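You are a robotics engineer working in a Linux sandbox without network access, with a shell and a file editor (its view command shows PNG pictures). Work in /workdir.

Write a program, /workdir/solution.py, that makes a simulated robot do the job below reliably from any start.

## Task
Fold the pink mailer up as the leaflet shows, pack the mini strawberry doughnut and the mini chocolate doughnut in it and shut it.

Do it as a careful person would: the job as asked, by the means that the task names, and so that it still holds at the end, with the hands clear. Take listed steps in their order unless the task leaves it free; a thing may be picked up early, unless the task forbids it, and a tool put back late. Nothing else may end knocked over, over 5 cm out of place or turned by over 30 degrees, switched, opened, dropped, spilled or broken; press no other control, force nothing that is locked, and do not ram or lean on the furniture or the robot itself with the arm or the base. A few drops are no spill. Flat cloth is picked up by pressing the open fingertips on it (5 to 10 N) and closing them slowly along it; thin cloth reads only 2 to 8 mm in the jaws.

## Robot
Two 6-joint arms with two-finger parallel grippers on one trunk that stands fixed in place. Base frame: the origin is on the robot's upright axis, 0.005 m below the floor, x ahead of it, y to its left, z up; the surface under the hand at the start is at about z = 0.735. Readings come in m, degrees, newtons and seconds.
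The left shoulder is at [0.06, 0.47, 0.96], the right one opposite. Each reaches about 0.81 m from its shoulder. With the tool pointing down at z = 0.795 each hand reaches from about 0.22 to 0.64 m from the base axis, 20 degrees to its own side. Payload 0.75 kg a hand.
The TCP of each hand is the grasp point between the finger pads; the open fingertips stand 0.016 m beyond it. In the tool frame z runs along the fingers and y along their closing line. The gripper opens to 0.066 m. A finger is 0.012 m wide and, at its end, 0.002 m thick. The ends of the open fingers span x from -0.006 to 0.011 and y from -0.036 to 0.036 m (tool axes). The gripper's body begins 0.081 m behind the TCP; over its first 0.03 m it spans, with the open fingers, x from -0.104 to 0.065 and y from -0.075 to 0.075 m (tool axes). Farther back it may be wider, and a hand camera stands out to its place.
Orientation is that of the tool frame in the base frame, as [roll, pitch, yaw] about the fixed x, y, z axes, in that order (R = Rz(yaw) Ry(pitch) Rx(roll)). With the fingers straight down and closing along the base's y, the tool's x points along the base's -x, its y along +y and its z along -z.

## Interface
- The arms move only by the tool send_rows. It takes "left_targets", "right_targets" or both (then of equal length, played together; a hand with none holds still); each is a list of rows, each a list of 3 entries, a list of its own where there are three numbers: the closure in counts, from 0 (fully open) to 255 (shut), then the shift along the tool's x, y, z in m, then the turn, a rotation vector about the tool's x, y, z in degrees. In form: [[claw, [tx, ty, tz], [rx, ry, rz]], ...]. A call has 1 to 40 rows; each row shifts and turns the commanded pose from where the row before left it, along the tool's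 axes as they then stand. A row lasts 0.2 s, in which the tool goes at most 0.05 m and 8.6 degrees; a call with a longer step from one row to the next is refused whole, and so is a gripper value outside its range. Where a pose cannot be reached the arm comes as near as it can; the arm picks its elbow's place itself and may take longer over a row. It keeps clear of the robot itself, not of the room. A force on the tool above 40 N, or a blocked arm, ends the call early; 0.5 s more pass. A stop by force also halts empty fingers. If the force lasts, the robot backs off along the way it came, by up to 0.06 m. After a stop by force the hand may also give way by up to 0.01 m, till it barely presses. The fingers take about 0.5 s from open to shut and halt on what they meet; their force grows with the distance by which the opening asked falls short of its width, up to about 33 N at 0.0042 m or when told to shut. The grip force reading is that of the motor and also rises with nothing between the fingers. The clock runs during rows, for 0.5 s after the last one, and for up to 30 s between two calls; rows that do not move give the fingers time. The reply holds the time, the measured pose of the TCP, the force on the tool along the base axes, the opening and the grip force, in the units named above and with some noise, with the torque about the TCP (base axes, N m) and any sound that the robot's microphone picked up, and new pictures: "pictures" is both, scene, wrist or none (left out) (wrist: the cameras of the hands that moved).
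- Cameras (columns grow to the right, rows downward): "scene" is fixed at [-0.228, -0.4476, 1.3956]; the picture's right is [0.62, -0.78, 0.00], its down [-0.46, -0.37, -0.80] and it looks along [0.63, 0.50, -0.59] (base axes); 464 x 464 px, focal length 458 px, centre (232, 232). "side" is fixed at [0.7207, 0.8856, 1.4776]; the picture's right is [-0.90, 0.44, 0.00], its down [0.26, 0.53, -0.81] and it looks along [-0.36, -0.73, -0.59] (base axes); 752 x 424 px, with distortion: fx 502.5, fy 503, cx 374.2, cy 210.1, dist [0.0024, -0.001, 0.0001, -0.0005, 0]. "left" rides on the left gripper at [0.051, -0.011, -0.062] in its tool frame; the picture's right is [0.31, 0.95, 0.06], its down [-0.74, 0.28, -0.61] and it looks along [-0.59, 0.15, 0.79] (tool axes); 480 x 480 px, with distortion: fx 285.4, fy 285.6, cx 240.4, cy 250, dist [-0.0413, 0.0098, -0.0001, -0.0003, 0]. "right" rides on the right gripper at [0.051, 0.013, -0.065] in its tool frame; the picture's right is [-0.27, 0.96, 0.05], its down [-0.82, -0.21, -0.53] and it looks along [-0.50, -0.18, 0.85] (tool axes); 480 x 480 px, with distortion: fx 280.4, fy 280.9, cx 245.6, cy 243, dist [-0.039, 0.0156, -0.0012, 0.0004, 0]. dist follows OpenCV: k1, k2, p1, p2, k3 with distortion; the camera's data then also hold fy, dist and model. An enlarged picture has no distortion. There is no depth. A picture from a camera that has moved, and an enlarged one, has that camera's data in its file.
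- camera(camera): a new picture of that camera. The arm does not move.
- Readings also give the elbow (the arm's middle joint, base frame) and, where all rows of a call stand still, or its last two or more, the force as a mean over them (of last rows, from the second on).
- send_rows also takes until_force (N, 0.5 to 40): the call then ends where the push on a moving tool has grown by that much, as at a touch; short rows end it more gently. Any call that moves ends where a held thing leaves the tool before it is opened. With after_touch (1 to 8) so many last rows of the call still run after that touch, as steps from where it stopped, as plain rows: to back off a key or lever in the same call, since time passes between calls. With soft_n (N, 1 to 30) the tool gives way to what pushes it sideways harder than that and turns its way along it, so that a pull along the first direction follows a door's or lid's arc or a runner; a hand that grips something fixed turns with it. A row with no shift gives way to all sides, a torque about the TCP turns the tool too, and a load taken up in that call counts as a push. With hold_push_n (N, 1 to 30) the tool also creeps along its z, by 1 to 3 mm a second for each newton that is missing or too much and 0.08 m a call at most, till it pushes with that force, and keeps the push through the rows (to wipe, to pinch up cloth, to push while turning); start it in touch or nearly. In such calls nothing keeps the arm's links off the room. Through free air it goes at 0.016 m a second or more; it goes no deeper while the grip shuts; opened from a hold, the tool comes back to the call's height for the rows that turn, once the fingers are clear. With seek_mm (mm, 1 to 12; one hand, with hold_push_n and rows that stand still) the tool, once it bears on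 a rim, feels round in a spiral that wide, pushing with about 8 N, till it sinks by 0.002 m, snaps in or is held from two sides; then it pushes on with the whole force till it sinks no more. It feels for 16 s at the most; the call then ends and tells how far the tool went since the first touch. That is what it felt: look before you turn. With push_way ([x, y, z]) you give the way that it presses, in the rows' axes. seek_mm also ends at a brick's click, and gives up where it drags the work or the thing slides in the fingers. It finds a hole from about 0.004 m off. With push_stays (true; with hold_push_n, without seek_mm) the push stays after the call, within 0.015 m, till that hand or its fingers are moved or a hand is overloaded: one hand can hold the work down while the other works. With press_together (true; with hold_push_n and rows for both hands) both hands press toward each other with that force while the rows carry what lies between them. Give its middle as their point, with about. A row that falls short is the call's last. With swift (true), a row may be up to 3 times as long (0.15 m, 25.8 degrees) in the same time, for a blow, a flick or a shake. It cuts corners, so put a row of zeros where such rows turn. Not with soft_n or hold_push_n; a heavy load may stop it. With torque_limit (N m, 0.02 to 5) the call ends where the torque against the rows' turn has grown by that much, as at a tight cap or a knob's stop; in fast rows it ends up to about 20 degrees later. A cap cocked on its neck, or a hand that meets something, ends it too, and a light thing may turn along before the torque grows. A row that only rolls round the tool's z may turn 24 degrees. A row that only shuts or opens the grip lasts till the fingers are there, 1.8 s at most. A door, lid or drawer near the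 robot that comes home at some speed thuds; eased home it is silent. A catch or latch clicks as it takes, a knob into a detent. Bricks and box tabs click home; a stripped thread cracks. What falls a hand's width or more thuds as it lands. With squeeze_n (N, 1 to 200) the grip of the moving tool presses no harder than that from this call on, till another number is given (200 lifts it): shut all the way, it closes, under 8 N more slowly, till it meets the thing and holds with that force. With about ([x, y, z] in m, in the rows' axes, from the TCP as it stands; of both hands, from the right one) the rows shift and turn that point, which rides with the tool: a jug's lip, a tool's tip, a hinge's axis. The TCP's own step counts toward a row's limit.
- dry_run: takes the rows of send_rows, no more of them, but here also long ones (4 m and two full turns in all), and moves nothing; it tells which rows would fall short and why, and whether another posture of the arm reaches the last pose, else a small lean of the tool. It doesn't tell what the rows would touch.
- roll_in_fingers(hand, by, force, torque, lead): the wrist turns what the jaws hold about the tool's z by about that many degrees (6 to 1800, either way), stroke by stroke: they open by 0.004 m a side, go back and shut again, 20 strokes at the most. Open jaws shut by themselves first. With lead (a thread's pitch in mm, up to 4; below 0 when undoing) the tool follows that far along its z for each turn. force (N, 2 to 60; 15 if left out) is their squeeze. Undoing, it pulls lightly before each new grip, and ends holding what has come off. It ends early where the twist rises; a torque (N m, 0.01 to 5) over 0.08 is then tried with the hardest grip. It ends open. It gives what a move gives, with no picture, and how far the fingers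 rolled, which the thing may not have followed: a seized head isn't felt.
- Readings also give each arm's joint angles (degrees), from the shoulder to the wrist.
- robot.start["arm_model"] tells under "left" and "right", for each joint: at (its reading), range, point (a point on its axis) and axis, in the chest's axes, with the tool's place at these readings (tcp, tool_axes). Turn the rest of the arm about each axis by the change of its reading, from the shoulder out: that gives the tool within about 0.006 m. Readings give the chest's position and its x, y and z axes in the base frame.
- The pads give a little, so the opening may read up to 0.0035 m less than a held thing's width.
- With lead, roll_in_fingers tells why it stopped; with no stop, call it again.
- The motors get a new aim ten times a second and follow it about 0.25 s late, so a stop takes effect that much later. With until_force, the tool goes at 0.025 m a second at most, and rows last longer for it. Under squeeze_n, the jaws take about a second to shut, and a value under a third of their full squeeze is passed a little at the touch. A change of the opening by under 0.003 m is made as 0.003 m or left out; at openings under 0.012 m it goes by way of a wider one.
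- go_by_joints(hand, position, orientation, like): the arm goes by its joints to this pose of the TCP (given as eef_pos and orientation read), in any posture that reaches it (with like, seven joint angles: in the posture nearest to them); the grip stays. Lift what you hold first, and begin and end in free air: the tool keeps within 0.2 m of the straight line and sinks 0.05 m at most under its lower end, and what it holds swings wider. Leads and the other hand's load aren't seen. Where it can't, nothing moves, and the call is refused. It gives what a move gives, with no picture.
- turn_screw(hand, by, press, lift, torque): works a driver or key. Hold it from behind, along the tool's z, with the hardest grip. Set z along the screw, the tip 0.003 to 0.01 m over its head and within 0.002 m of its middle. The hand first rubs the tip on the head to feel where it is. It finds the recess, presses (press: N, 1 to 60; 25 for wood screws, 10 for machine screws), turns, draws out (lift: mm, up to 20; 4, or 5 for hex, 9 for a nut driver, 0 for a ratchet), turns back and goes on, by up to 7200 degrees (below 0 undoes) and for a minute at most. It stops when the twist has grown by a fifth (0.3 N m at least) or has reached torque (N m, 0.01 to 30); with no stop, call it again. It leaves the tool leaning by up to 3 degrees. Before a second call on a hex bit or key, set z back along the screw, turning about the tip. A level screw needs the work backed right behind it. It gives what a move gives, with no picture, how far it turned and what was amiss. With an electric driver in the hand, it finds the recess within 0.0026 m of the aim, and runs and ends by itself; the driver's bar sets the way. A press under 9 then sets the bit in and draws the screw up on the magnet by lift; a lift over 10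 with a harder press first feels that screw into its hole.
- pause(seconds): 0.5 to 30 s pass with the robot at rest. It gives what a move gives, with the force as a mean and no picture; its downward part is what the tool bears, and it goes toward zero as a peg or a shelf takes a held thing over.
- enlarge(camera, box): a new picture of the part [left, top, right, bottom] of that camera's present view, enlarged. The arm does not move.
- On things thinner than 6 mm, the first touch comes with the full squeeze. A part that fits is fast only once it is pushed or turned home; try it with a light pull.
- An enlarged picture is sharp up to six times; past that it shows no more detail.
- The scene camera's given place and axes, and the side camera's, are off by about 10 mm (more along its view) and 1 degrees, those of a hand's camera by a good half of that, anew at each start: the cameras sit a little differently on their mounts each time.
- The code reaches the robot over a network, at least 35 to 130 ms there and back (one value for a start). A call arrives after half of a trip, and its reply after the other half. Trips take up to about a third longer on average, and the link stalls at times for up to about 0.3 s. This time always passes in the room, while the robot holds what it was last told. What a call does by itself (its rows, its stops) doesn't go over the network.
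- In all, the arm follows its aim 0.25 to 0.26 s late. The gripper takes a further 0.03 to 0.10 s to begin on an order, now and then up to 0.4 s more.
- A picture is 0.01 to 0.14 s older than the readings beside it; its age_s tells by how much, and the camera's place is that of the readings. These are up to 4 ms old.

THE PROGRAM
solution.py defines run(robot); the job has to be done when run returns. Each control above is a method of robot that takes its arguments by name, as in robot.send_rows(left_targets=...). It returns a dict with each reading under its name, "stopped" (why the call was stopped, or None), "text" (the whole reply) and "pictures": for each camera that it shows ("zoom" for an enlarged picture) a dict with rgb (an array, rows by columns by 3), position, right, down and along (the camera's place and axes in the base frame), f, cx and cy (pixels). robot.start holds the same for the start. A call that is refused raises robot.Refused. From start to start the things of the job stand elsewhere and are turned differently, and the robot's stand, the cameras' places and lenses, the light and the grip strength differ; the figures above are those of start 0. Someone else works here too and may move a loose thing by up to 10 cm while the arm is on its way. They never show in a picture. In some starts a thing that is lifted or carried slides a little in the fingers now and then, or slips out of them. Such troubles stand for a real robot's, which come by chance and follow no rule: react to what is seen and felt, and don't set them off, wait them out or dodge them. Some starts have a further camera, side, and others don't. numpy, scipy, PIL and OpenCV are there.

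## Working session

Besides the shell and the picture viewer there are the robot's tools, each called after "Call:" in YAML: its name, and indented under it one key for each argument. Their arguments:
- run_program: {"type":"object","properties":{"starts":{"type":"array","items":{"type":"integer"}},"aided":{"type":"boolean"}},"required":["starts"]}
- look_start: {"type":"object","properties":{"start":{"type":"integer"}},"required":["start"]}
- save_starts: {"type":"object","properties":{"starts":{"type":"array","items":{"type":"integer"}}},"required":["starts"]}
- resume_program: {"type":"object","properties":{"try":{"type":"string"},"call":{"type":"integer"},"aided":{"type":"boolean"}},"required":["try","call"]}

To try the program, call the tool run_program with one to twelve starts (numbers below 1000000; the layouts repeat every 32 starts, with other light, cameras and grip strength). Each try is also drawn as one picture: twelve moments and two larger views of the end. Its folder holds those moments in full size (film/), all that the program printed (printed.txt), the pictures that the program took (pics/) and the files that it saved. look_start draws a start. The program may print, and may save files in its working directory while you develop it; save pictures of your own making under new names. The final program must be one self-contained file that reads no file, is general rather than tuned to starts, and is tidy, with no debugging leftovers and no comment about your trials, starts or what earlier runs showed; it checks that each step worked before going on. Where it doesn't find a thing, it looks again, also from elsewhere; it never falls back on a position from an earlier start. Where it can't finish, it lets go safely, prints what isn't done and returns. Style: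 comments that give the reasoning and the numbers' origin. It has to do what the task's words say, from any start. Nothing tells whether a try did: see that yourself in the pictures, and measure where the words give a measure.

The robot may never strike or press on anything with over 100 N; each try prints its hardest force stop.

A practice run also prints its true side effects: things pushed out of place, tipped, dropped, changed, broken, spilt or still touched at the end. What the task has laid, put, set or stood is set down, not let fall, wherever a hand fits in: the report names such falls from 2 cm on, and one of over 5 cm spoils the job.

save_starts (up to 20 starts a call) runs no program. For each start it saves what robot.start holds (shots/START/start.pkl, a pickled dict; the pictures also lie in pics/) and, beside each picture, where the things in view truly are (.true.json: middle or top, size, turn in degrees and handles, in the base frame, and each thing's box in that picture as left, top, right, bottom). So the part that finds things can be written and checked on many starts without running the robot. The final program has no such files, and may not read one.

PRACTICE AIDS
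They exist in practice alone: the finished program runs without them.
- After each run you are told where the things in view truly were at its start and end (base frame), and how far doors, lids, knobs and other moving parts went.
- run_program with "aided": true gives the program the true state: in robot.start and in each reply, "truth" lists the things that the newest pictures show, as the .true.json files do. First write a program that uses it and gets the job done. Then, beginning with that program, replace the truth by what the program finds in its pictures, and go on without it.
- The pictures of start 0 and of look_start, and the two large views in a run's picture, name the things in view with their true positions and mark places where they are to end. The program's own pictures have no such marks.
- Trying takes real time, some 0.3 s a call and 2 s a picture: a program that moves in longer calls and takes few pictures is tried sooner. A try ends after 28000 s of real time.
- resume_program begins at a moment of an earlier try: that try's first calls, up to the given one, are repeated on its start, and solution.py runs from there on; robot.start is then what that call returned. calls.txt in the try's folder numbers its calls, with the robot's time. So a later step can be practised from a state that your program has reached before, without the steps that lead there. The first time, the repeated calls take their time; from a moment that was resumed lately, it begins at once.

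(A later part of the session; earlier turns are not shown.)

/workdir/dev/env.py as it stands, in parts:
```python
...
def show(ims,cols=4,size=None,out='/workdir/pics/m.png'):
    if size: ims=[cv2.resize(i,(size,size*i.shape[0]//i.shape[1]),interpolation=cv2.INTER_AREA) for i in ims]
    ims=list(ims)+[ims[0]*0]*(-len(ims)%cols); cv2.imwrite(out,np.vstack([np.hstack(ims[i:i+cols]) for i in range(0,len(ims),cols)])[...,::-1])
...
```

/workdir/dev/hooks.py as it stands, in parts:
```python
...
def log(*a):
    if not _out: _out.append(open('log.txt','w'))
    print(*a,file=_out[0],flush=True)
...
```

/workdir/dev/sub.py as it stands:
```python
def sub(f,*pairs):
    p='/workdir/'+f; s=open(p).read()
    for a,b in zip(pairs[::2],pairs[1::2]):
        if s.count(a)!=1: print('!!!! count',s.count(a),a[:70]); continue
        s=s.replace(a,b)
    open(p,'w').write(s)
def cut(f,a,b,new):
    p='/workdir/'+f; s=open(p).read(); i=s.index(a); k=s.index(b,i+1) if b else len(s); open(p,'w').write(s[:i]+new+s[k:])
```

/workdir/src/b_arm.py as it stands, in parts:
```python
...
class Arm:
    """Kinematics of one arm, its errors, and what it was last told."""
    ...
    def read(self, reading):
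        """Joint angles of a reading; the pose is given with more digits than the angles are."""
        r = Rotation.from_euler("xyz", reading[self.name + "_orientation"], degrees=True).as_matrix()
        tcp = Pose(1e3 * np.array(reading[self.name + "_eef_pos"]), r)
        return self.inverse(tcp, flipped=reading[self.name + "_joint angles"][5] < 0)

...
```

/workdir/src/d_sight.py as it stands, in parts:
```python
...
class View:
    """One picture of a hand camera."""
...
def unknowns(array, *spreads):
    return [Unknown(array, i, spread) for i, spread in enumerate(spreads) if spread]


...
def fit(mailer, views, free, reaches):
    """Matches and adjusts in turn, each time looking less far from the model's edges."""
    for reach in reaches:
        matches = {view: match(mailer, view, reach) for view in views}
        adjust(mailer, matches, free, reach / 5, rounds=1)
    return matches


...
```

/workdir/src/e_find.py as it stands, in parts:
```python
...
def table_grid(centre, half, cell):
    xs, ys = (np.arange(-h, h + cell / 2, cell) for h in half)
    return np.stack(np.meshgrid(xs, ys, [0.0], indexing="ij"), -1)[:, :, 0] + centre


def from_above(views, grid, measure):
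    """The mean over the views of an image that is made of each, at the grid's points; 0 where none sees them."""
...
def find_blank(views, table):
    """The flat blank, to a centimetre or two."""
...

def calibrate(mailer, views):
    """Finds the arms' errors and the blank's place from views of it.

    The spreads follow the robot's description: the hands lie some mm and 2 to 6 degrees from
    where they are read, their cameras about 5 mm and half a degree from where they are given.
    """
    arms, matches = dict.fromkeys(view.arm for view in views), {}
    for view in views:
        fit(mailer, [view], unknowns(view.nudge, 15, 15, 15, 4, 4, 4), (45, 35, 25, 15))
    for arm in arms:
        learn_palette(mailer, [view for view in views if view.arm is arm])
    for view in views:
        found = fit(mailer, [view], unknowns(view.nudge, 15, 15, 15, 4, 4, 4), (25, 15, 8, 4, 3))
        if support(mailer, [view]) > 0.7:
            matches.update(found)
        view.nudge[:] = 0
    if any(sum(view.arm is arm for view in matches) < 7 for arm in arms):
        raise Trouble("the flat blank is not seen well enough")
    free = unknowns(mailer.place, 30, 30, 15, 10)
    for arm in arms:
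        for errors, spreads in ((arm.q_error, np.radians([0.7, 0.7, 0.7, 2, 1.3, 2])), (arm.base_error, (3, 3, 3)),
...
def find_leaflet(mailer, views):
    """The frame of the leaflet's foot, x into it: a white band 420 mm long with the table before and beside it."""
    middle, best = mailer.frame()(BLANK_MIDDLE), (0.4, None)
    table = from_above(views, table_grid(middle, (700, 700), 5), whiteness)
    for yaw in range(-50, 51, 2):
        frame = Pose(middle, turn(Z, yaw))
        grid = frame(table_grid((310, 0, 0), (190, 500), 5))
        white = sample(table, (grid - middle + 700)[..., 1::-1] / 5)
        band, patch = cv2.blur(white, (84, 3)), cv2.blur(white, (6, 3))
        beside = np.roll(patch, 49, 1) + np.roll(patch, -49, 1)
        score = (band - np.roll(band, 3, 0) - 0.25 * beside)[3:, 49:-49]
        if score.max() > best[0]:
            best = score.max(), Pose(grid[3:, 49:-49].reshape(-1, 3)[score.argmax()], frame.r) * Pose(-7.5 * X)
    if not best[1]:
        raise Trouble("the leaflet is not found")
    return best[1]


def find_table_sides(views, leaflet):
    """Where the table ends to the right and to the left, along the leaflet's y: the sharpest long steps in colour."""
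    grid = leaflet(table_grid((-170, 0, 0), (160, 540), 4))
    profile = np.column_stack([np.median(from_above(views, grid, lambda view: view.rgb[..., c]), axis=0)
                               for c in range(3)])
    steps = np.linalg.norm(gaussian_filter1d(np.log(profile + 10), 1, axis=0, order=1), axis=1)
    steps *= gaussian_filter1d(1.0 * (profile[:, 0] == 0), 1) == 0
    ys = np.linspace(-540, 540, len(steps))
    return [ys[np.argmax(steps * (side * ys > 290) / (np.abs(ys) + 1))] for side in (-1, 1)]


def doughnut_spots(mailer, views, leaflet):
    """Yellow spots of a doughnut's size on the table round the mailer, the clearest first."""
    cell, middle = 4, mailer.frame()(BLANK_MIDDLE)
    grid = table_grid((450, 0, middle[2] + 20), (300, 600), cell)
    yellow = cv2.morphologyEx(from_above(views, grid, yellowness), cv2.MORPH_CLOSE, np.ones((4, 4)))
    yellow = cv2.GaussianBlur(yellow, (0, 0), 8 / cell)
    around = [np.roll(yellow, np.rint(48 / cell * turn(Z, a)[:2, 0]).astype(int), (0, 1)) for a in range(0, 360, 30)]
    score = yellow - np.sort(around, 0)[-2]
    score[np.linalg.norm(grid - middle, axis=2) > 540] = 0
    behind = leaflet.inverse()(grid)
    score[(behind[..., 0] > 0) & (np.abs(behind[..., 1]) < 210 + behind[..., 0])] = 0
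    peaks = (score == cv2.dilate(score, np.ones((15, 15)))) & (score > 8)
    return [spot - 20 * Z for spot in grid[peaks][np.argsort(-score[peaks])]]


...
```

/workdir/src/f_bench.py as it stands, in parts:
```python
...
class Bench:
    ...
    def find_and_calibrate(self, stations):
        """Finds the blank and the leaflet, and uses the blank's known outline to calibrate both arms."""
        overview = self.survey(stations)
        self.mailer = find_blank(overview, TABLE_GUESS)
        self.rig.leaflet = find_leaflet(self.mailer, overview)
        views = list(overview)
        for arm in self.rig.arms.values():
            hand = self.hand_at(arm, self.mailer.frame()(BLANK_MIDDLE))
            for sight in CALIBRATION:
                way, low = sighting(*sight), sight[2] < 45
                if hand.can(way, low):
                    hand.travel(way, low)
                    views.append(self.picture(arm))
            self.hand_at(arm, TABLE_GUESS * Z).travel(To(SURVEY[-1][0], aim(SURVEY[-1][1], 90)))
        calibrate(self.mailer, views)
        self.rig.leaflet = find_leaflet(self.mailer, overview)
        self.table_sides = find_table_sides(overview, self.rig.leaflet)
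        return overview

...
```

```bash
cd /workdir && cat dev/hooks.py dev/x.py dev/mk dev/last dev/env.py dev/mock.py dev/sub.py; cat /tmp/a.py
```

```text
# ================= DEV HOOKS
import pickle, traceback, copy
np.set_printoptions(suppress=True,linewidth=200,precision=1)
TN={'front wall':'front','back wall':'back','lid':'lid','tuck flap':'flap'}
for _a,_s in(('left',1),('right',-1)):
    for _c,_d in(('front ear','front ear'),('back ear','back ear'),('outer wall','outer'),('wall top','top'),('inner wall','inner'),('lid wing','wing')): TN[_a+' '+_c]=(_d,_s)
def short(k): return k if isinstance(k,str) else 'LR'[k[1]<0]+{'front ear':'fe','back ear':'be','outer':'o','top':'t','inner':'i','wing':'w'}[k[0]]
_out=[]
def log(*a):
    if not _out: _out.append(open('log.txt','w'))
    print(*a,file=_out[0],flush=True)
HBOX={'rail':((-27,23),(-75,75),(-127,-97)),'cam':((42,63),(-22,22),(-97,-77)),'brk':((-106,-62),(-25,25),(-160,-110)),'body':((-37,33),(-35,35),(-236,-127))}
def hand_cloud(w):
    P=[];N=[]
    for s in range(10,98,6):
        for a in(-1,0,1):
            for b in(-1,1):
                for t in(0,1): P.append((a*(5+.27*s),b*(w/2+t*min(2+.37*s,28)),-s)); N.append('fing%d'%s)
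    for n,B in HBOX.items():
        g=np.stack(np.meshgrid(*[np.linspace(a,b,2+int(abs(b-a)/10)) for a,b in B]),-1).reshape(-1,3); P+=list(g); N+=[n]*len(g)
    return np.array(P,float),np.array(N)
def card_dist(m,P):
    out={}
    for n,T in m.panel_poses().items():
        L=T.inverse()(P); O=np.array(PANELS[n].outline,float); A=O[None]; D=np.roll(O,-1,0)[None]-A; d=L[:,None,:2]-A
        t=np.clip((d*D).sum(2)/(D*D).sum(2),0,1); e=np.linalg.norm(d-t[...,None]*D,axis=2).min(1)
        with np.errstate(all='ignore'): ins=(((d[...,1]<0)!=(d[...,1]<D[...,1]))&(d[...,0]<D[...,0]*d[...,1]/D[...,1])).sum(1)%2==1
        out[n]=np.hypot(e*~ins,L[:,2]-1.35)
    return out
class Proxy:
    def __init__(s,robot,n=0): s.r=robot; s.n=n; s.start=robot.start; s.Refused=robot.Refused; s.T={}; s.fresh=set(); s.take(robot.start)
    def take(s,r):
        for t in r.get('truth') or []: s.T[t['name']]=t; s.fresh.add(t['name'])
    def __getattr__(s,k):
        f=getattr(s.r,k)
        def g(**kw):
            r=f(**kw); s.n+=1
            if k in('send_rows','go_by_joints'): s.fresh=set()
            if r.get('pictures'): s.take(r)
            ex=[l for l in r['text'].split('\n') if l and not l.startswith(('t:','left_','right_','chest','left joints','right joints','stops so far'))] if k=='send_rows' else []
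            if ex: log('  >>#%d'%s.n,' / '.join(ex)[:200])
            return r
        return g
def true_state(px,m):
    T=px.T; b=T['pink mailer']; A=[(0,0)];B=[b['centre'][:2]]
    for n,k in TN.items():
        t=T.get('pink mailer '+n)
        if t and 'pink mailer '+n in px.fresh: m.angles[k]=t['now']
    z=Mailer((0,0,0),0); z.angles=m.angles; PP=z.panel_poses(); A=[];B=[]
    for n,k in TN.items():
        if 'pink mailer '+n in px.fresh and (isinstance(k,str) or k[0] in('outer','top','inner')): A.append(PP[k]((*PANELS[k].pivot,1.35))[:2]); B.append(T['pink mailer '+n]['pivot'][:2])
    if 'pink mailer' in px.fresh: A.append((0,0)); B.append(b['centre'][:2])
    A=np.array(A);B=np.array(B)*1e3; y0=b['yaw']+90
    x=least_squares(lambda x:np.r_[(A@turn(Z,x[2])[:2,:2].T+x[:2]-B).ravel(),(x[2]-y0)*('pink mailer' in px.fresh)],[*m.place[:2],y0]).x
    m.place[[0,1,3]]=x
def fmt(m,px=None,prev=None):
    return '(%.1f %.1f %.1f)'%tuple(m.place[[0,1,3]])+(' tilt%d'%px.T['pink mailer']['tilt'] if px and px.T['pink mailer']['tilt'] else '')+' '+' '.join('%s=%.0f'%(short(k),v) for k,v in m.angles.items() if abs(v-(prev[k] if prev else 0))>=1.5)
def cp(m): n=Mailer(m.place); n.angles=dict(m.angles); return n
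def pack_view(v): return (v.arm.side,v.raw)
class Dev:
    """mixin: logs truth beside vision, saves views"""
    RESCUE=True; QUIET=False
    def mock(s): return s.rig.robot.mock
    def aided(s): return not s.mock() and bool(s.rig.robot.T)
    def truth(s):
        px=s.rig.robot
        if not hasattr(s,'tm'): s.tm=Mailer(s.mailer.place); s.shown=dict.fromkeys(PANELS,0.); s.gauge=None
        if len(px.fresh)<4:
            for c in s.fixed: px.camera(camera=c)
        if sum('pink' in n for n in px.fresh)>=3: true_state(px,s.tm)
        if s.gauge is None: s.gauge=(s.mailer.place.copy(),s.tm.place.copy())
        m=cp(s.tm); G=frame_at(s.gauge[0])*frame_at(s.gauge[1]).inverse(); m.place=vec(*G(m.place[:3]),m.place[3]+s.gauge[0][3]-s.gauge[1][3]); return m
    def note(s,tag,*hands,zoom=None):
        if s.mock(): return
        px=s.rig.robot; H=['e%s w%.1f'%((h.measured().p-h.pose().p).round(),h.width()) for h in hands]
        if not s.aided() or s.QUIET: return log(' %s#%d'%(tag,px.n),*H)
        m=s.truth(); log(' %s#%d'%(tag,px.n),*H,'|',fmt(m,px,s.shown))
        s.shown.update({k:v for k,v in m.angles.items() if abs(v-s.shown[k])>=1.5})
        if zoom: s.zoom(*([] if zoom==1 else zoom))
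    def zoom(s,cams=('scene','side'),at=(0,0,60),hw=190):
        for cn in cams:
            if cn not in s.fixed or s.mock(): continue
            cam=s.fixed[cn]; d=s.mailer.frame()(at)/1e3-cam['position']; z=d@cam['along']
            c=np.array([d@cam['right']/z*cam['f']+cam['cx'],d@cam['down']/z*cam['f']+cam['cy']]); w=hw/1e3/z*cam['f']; H,W=cam['rgb'].shape[:2]
            s.rig.robot.enlarge(camera=cn,box=[max(0,c[0]-w),max(0,c[1]-w),min(W,c[0]+w),min(H,c[1]+w)])
    def picture(s,arm):
        r={**s.rig.reading,**s.rig.robot.camera(camera=arm.name)}; v=View(arm,r); s.taken.append((arm.side,r)); return v
    def dump(s,kind,**kw):
        arms={k:dict(a.__dict__,now=tuple(a.now)) for k,a in s.rig.arms.items()}; L=s.rig.leaflet
        pickle.dump(dict(kw,arms=arms,views=s.taken,leaflet=L and L.__dict__,result=s.mailer and s.mailer.__dict__,at_work=[a.side for a in s.at_work]),open('%s_%04d.pkl'%(kind,s.rig.robot.n),'wb')); s.taken=[]
    def find_and_calibrate(s,*a):
        try: r=super().find_and_calibrate(*a)
        finally: s.dump('cal')
        L=s.rig.leaflet; log('cal',s.mailer.place,'leaflet',L and (L.p.round(),np.degrees(np.arctan2(L.r[1,0],L.r[0,0])).round()))
        if s.aided(): s.truth()
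        return r
    def look_at_doughnut(s,near):
        d=super().look_at_doughnut(near); s.dump('nut',near=near,found=d and tuple(d)); log('nut',near[:2].round(),d and (d.p[:2].round(),d.yaw)); return d
    def see(s,*unsure,**kw):
        if s.mock():
            for a in s.rig.arms.values():
                if a not in s.at_work: s.watch(a)
            return
        import sys; tag=sys._getframe(1).f_code.co_name; px=s.rig.robot; prior=cp(s.mailer); s.taken=[]; err=None
        try: super().see(*unsure,**kw)
        except Trouble as e: err=e
        t=s.truth() if s.aided() else None; fresh=[k for n,k in TN.items() if 'pink mailer '+n in px.fresh]
        s.dump('see',prior=prior.__dict__,unsure=unsure,kw=kw,truth=t and t.__dict__,fresh=fresh,tag=tag)
        if t:
            d=(s.mailer.place-t.place)[[0,1,3]]; da={k:s.mailer.angles[k]-t.angles[k] for k in fresh}
            log('%s#%d %.2f'%(tag,px.n,refit.share),fmt(t,px,s.shown),'ERR',d if abs(d).max()>1.2 else '',*['%s%+.0f'%(short(k),v) for k,v in da.items() if abs(v)>(4 if k[0] not in('top','inner') else 15)])
            s.shown.update({k:v for k,v in t.angles.items() if abs(v-s.shown[k])>=1.5})
            if s.RESCUE:
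                if err or abs(d).max()>3: s.mailer.place[:]=t.place; log('  RESCUED')
                s.mailer.angles.update({k:t.angles[k] for k,v in da.items() if abs(v)>4}); return
        else: log('%s#%d %.2f'%(tag,px.n,refit.share),fmt(s.mailer,None,getattr(s,'shown',None)),*['%s=%.0f'%(short(k),s.mailer.angles[k]) for k in unsure if 0]); s.shown=dict(s.mailer.angles)
        if err: raise err
    def save(s,name):
        px=s.rig.robot
        if s.mock(): return
        d=dict(s.__dict__,taken=[],at_work=[a.side for a in s.at_work]); d['rig']=({k:dict(a.__dict__,now=tuple(a.now)) for k,a in s.rig.arms.items()},s.rig.leaflet and s.rig.leaflet.__dict__)
        for k in('mailer','tm'):
            if k in d: d[k]=d[k].__dict__
        if 'doughnuts' in d: d['doughnuts']=[tuple(x) for x in d['doughnuts']]
        pickle.dump((d,px.n,px.T),open(name+'.pkl','wb')); log('SAVED',name,px.n)
def make_job(robot,state=None):
    mock=type(robot).__name__=='Mock'; px=robot if mock else Proxy(robot); px.mock=mock
    s=type('J',(Dev,Plan),{})(px); s.taken=[]
    if state:
        d,px.n,px.T=pickle.load(open('/workdir/runs/'+state+'.pkl','rb')); px.fresh=set(); arms,L=d.pop('rig'); s.rig.leaflet=L and Pose(**L)
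        for k,a in arms.items(): s.rig.arms[k].__dict__.update(a,now=Step(*a['now']))
        for k in('mailer','tm'):
            if k in d: m=Mailer((0,0,0,0)); m.__dict__.update(d[k]); d[k]=m
        if 'doughnuts' in d: d['doughnuts']=[Doughnut(*x) for x in d['doughnuts']]
        d['at_work']={s.rig.arms[k] for k in d['at_work']}; s.__dict__.update(d)
    else: s.fixed={k:v for k,v in robot.start['pictures'].items() if k in('scene','side')}
    if not mock or not robot.check: return s
    play=s.rig.play; last={a:a.now.q for a in s.rig.arms.values()}
    def checked(paths,**kw):
        import sys
        f=sys._getframe(1); free=f.f_code.co_name!='move'
        while f.f_code.co_name in('move','travel','shift','checked_sync','approach','watch','withdraw','see'): f=f.f_back
        tag='%s:%d'%(f.f_code.co_name,f.f_lineno); bad={}
        def worst(k,v,info):
            if k not in bad or v<bad[k][0]: bad[k]=(v,info)
        for arm,path in paths.items():
            o=s.rig.arms[-arm.side]; ob=o.tip(o.now.q).inverse()
            for st in path[::-2]:
                P,N=hand_cloud(st.width); W=arm.tip(st.q)(P); z=W[:,2]-s.mailer.place[2]; z[:36]=99
                if z.min()<4: worst('table',z.min(),N[z.argmin()])
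                d=np.maximum(W[:,0]-168,W[:,2]-833)
                if d.min()<15: worst('platform',d.min(),N[d.argmin()])
                if abs(st.q[4])<.2: worst('singular',abs(np.degrees(st.q[4])),'')
                k=P[:,2]<(-20 if free else -70); k&=free|~np.char.startswith(N,'fing')
                for n,d in card_dist(s.mailer,W[k]).items():
                    if d.min()<6 and (free or short(n) in('lid','flap','Lw','Rw')): worst('card',d.min(),short(n)+'/'+N[k][d.argmin()])
                L=ob(W)
                for n,B in HBOX.items():
                    B=np.array(B); d=np.maximum(B[:,0]-L,L-B[:,1]).max(1)
                    if d.min()<8 and o not in paths: worst('hands',d.min(),N[d.argmin()]+'/'+n)
        for arm,path in paths.items(): last[arm]=path[-1].q
        for k,(v,i) in bad.items(): log('!!',tag,arm.name,k,'%.0f'%v,i)
        if not kw.pop('dry',0): return play(paths,**kw)
    s.rig.play=checked
    sync=s.rig.sync
    def checked_sync(arm):
        q0=last.get(arm,arm.now.q)
        if q0[4]*arm.now.q[4]<0: checked({arm:[Step(q,arm.now.width,0) for q in np.linspace(q0,arm.now.q,21) if abs(q[4])>.2]},dry=1)
        last[arm]=arm.now.q; return sync(arm)
    s.rig.sync=checked_sync
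    return s
def dev_run(fn,robot,state=None):
    try: fn(make_job(robot,state))
    except Exception as e: log(' < '.join('%s:%d'%(f.name,f.lineno) for f in traceback.extract_tb(e.__traceback__)[:0:-1]),repr(e))
def exp(j):
    j.get_bearings(); log('place',j.place,j.side,j.table_sides,j.flat_place()); j.save('found'); j.set_out(); j.save('out'); rest(j)
def rest(j):
    s=j.side; j.bring_to(j.place,s); j.fold_wall('front',s,137); j.fold_wall('back',s,137); j.save('walls')
    for k in(s,-s):
        for w in('back','front'): j.fold_ear(w,k,156)
    j.save('ears'); j.roll_side(-s); j.roll_side(s); j.save('rolled'); j.square_up(s); j.save('box')
    for v in(38,28):
        d=j.look_again(0); j.pack(d,v*j.nearer_arm(d.p).side); j.doughnuts.pop(0)
    j.save('packed'); j.fold_wing(s,163); j.fold_wing(-s,163); j.save('wings'); j.shut(s); j.note('end',zoom=1)
def run(robot): dev_run(exp,robot)
#!/bin/sh
# stdin = experiment; builds solution.py with dev hooks
cd /workdir; cat src/[a-y]_*.py dev/hooks.py - > solution.py; python3 -c "import ast;ast.parse(open('solution.py').read())"
#!/bin/sh
d=$(ls -d /workdir/runs/* | sort -V | tail -1); echo $d; sed 's/  */ /g; s/\[ /[/g; s/ \]/]/g; s/\. / /g; s/\.\]/]/g' $d/log.txt
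ls $d/pics/*zoom.png >/dev/null 2>&1 && python3 /workdir/dev/mont.py /workdir/pics/m.png ${1:-4} ${2:-400} $d/pics/*zoom.png; true
import sys,glob,pickle,time,json
for f in sorted(glob.glob('/workdir/src/[a-y]_*.py')): exec(compile(open(f).read(),f,'exec'))
np.set_printoptions(suppress=True,linewidth=200,precision=2)
def draw(m,v,sc=1,inner=True):
    im=cv2.resize(np.clip(v.rgb*1.2,0,255).astype('u1'),None,fx=sc,fy=sc); e=expected_edges(m,v,inner); f=find_edges(v,e,2)
    for p,k in zip(e.pixel,f): cv2.circle(im,tuple(((p+.5)*sc).astype(int).tolist()),1,(0,255,0) if np.isfinite(k) else (0,80,255),-1)
    return im
def show(ims,cols=4,size=None,out='/workdir/pics/m.png'):
    if size: ims=[cv2.resize(i,(size,size*i.shape[0]//i.shape[1]),interpolation=cv2.INTER_AREA) for i in ims]
    ims=list(ims)+[ims[0]*0]*(-len(ims)%cols); cv2.imwrite(out,np.vstack([np.hstack(ims[i:i+cols]) for i in range(0,len(ims),cols)])[...,::-1])
def load_cal(run,verbose=False):
    D=pickle.load(open(f'/workdir/runs/{run}/cal.pkl','rb')); A={1:Arm('left',D['start']),-1:Arm('right',D['start'])}
    V={k:[View(A[s],r) for s,r in D[k]] for k in('survey','cal','nut')}; T={t['name']:t for k in V for s,r in D[k] for t in r['truth']}
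    m=find_blank(V['survey'],730); M={}; S=[]
    for v in V['survey']+V['cal']:
        mm=fit(m,[v],unknowns(v.nudge,15,15,15,4,4,4),(45,35,25,15,8,4,3)); s=support(m,[v]); S.append('%d/%.0f'%(len(mm[v].panel),100*s))
        if s>.7: M.update(mm)
        v.nudge[:]=0
    calibrate(m,M)
    if verbose:
        print(run,m.place,T['pink mailer']['centre'],T['pink mailer']['foot_top_z'],*S); print(np.array([1.48*np.median(abs(misfit(m,v,e))) for v,e in M.items()]).round(1))
        for a in A.values(): print(np.degrees(a.q_error),a.base_error,a.camera_error)
    return m,V,T,A
exec(open('/workdir/dev/env.py').read()); exec(compile(open('/workdir/dev/hooks.py').read(),'hooks','exec')); _out.append(sys.stdout)
class Mock:
    Refused=RuntimeError
    def __init__(s,start=12,check=True): s.start=pickle.load(open(f'/workdir/shots/{start}/start.pkl','rb')); s.check=check; s.rows=0
    def send_rows(s,**kw):
        for k in('left_targets','right_targets'):
            for r in kw.get(k,[]):
                s.rows+=1
                if np.linalg.norm(r[1])>.05 or np.linalg.norm(r[2])>8.6: raise RuntimeError('long row %s'%r)
        return s.start
    def go_by_joints(s,**kw): return s.start
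def where(e): return '<'.join('%s:%d'%(f.name,f.lineno) for f in traceback.extract_tb(e.__traceback__)[:0:-1] if 'g_job' in f.filename or 'f_bench' in f.filename or 'h_' in f.filename)+' '+str(e)
def mock_job(place,start=12,check=True):
    j=make_job(Mock(start,check)); j.mailer=Mailer(place)
    for a in j.rig.arms.values(): j.watch(a)
    return j
def steps(j,s):
    A=j.mailer.angles; F=j.mailer.frame
    return [lambda:j.fold_wall('front',s,137),lambda:j.fold_wall('back',s,137),lambda:A.update(back=68),
      *[lambda w=w,k=k:j.fold_ear(w,k,156) for k in(s,-s) for w in('back','front')],lambda:j.roll_side(-s),lambda:j.roll_side(s),lambda:j.square_up(s),
      lambda:j.pack(Doughnut(F()((120,280,0)),20),38),lambda:j.pack(Doughnut(F()((120,-280,0)),40),-28),lambda:j.fold_wing(s,163),lambda:j.fold_wing(-s,163),lambda:j.shut(s)]
def try_steps(j,S):
    bad=[]
    for f in S:
        try: f()
        except (Trouble,RuntimeError) as e:
            bad.append(where(e)); j.at_work.clear(); r=j.rig.robot.send_rows; j.rig.robot.send_rows=lambda **k:j.rig.robot.start; o=_out[0]; _out[0]=open('/dev/null','w')
            for a in j.rig.arms.values(): j.watch(a)
            j.rig.robot.send_rows=r; _out[0]=o
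    return bad
def sub(f,*pairs):
    p='/workdir/'+f; s=open(p).read()
    for a,b in zip(pairs[::2],pairs[1::2]):
        if s.count(a)!=1: print('!!!! count',s.count(a),a[:70]); continue
        s=s.replace(a,b)
    open(p,'w').write(s)
def cut(f,a,b,new):
    p='/workdir/'+f; s=open(p).read(); i=s.index(a); k=s.index(b,i+1) if b else len(s); open(p,'w').write(s[:i]+new+s[k:])
exec(open('/workdir/dev/env.py').read())
for s in(31,23,16,13):
    D=pickle.load(open(f'/workdir/runs/052_start{s}/cal.pkl','rb')); A={1:Arm('left',D['start']),-1:Arm('right',D['start'])}; t0=time.time()
    V={k:[View(A[s],r) for s,r in D[k]] for k in('survey','cal')}; m=find_blank(V['survey'],735); L0=find_leaflet(m,V['survey']); calibrate(m,V['survey']+V['cal']); L=find_leaflet(m,V['survey'])
    print(s,m.place,L0.p,L.p,find_table_sides(V['survey'],L),'%.1f'%(time.time()-t0)); t0=time.time(); m.place+=(50,-70,0,10); print(refit(m,V['survey'][2:4],()),refit.share,m.place,'%.1f'%(time.time()-t0))
```

View /workdir/start0/pics/000_scene.png

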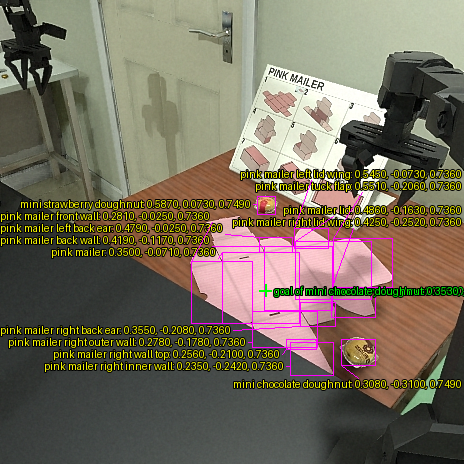

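```bash
cd /workdir && cat > /tmp/a.py <<'E'
exec(open('/workdir/dev/env.py').read())
ims=[]
for s in(31,23,16,13):
    D=pickle.load(open(f'/workdir/runs/052_start{s}/cal.pkl','rb')); A={1:Arm('left',D['start']),-1:Arm('right',D['start'])}; t0=time.time()
    V={k:[View(A[s],r) for s,r in D[k]] for k in('survey','cal')}; m=find_blank(V['survey'],735)
    def top():
        g=table_grid((450,0,m.place[2]),(400,700),3)
        return np.dstack([from_above(V['survey'],g,lambda v:v.rgb[...,c]) for c in range(3)]).clip(0,255).astype('u1')[::-1,::-1]
    ims.append(top()); calibrate(m,V['survey']+V['cal']); ims.append(top())
show(ims,2)
E
python3 /tmp/a.py
```

```text
(no output)
```

View /workdir/pics/m.png

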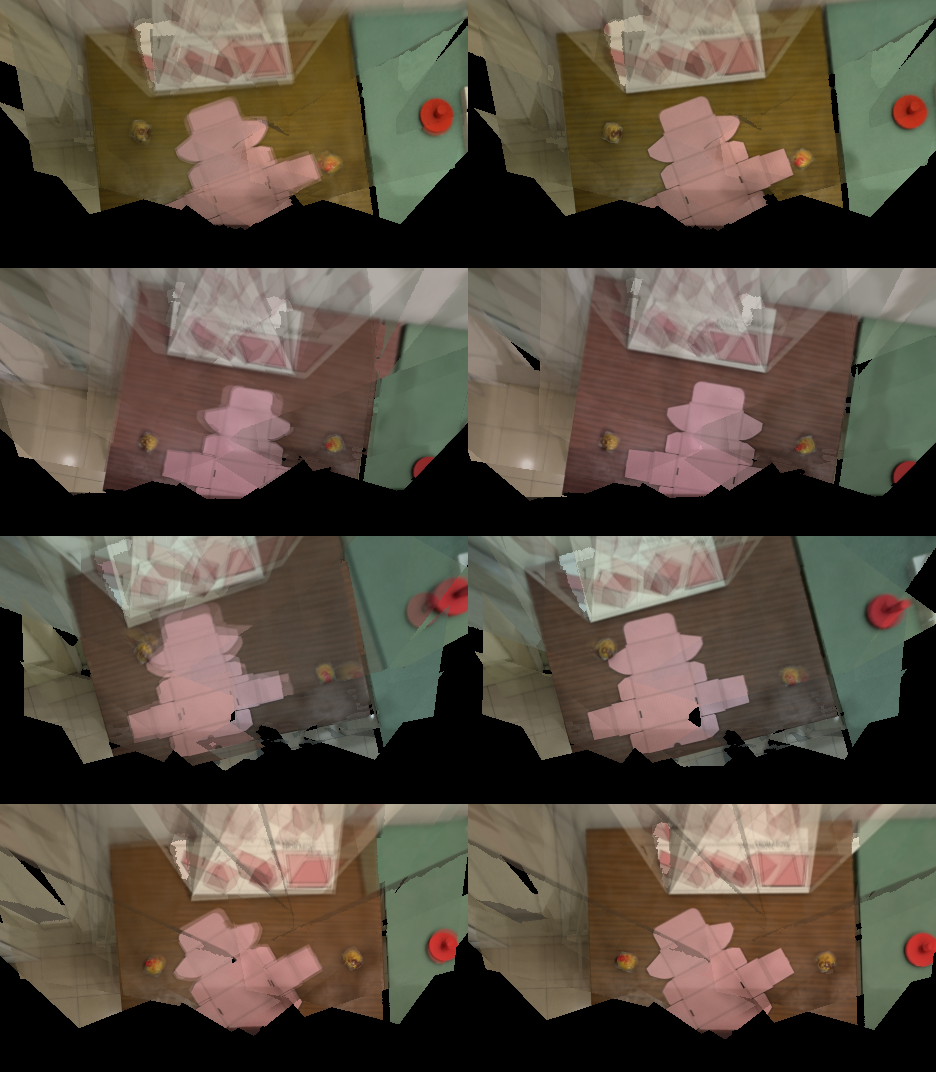

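```bash
cd /workdir && cat > /tmp/e.py <<'E'
exec(open('/workdir/dev/sub.py').read())
sub('src/e_find.py','''def calibrate(mailer, views):''','''def align(mailer, view, reaches=(45, 35, 25, 15)):
    """Nudges one view until the blank shows where it is thought to lie."""
    return fit(mailer, [view], unknowns(view.nudge, 15, 15, 15, 4, 4, 4), reaches)


def calibrate(mailer, views):''',
'''        fit(mailer, [view], unknowns(view.nudge, 15, 15, 15, 4, 4, 4), (45, 35, 25, 15))
''','''        align(mailer, view)
''','''fit(mailer, [view], unknowns(view.nudge, 15, 15, 15, 4, 4, 4), (25, 15, 8, 4, 3))''','''align(mailer, view, (25, 15, 8, 4, 3))''',
'''(0.4, None)''','''(0.25, None)''')
cut('src/e_find.py','def find_table_sides','def doughnut_spots','''def find_table_sides(views, leaflet):
    """Where the table ends to the right and to the left, along the leaflet's y: where its hue does."""
    grid = leaflet(table_grid((-170, 0, 0), (160, 540), 4))
    bare = from_above(views, grid, lambda view: 1 - view.pink) > 0.7
    hue = np.dstack([from_above(views, grid, lambda view: np.log(view.rgb[..., c] / view.rgb[..., 1])) for c in (0, 2)])
    ys = np.linspace(-540, 540, bare.shape[1])
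    other = np.linalg.norm(hue - np.median(hue[bare & (np.abs(ys) < 290)], axis=0), axis=2) > 0.15
    beyond = ((other & bare).sum(0) >= 0.7 * bare.sum(0)) & (np.abs(ys) > 290) | (np.abs(ys) > 530)
    return ys[beyond & (ys < 0)].max(), ys[beyond & (ys > 0)].min()


''')
sub('src/f_bench.py','''        self.rig.leaflet = find_leaflet(self.mailer, overview)
        views = list''','''        for view in overview:
            align(self.mailer, view)
        self.rig.leaflet = find_leaflet(self.mailer, overview)
        views = list''')
E
python3 /tmp/e.py; cat > /tmp/a.py <<'E'
exec(open('/workdir/dev/env.py').read())
for s in(31,23,16,13):
    D=pickle.load(open(f'/workdir/runs/052_start{s}/cal.pkl','rb')); A={1:Arm('left',D['start']),-1:Arm('right',D['start'])}; t0=time.time()
    V={k:[View(A[s],r) for s,r in D[k]] for k in('survey','cal')}; m=find_blank(V['survey'],735); [align(m,v) for v in V['survey']]; L0=find_leaflet(m,V['survey']); calibrate(m,V['survey']+V['cal']); L=find_leaflet(m,V['survey'])
    print(s,m.place,L0.p,L.p,find_table_sides(V['survey'],L),'%.1f'%(time.time()-t0))
E
python3 /tmp/a.py; python3 - <<'E'
import pickle
D=pickle.load(open('/workdir/dev/lay2.pkl','rb')); print(type(D)); d=D[0]; print(type(d), d.keys() if hasattr(d,'keys') else [getattr(x,'shape',x) for x in d])
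E
```

```text
31 [282.91 -34.61 736.68  20.54] [583.55  33.86 735.  ] [594.72  20.84 736.68] (np.float64(-408.0), np.float64(400.0)) 5.8
23 [228.89 -10.65 722.03  -9.05] [563.22  11.76 735.  ] [577.03  20.2  722.03] (np.float64(-468.0), np.float64(336.0)) 5.9
16 [337.47 100.77 733.86  13.49] [660.8  121.17 735.  ] [648.78 130.54 733.86] (np.float64(-436.0), np.float64(532.0)) 5.5
13 [267.16 -45.82 728.19  28.75] [587.38 -87.94 735.  ] [ 583.5  -111.77  728.19] (np.float64(-352.0), np.float64(456.0)) 5.3
<class 'dict'>
<class 'tuple'> [(4,), {'p': array([650.29997212,  36.33231503, 735.        ]), 'r': array([[ 0.99026807,  0.1391731 ,  0.        ],
       [-0.1391731 ,  0.99026807,  0.        ],
       [ 0.        ,  0.        ,  1.        ]])}, [(array([587.,  73., 735.]), 103.0), (array([ 308., -310.,  735.]), -119.0)], (141, 241, 3)]
```

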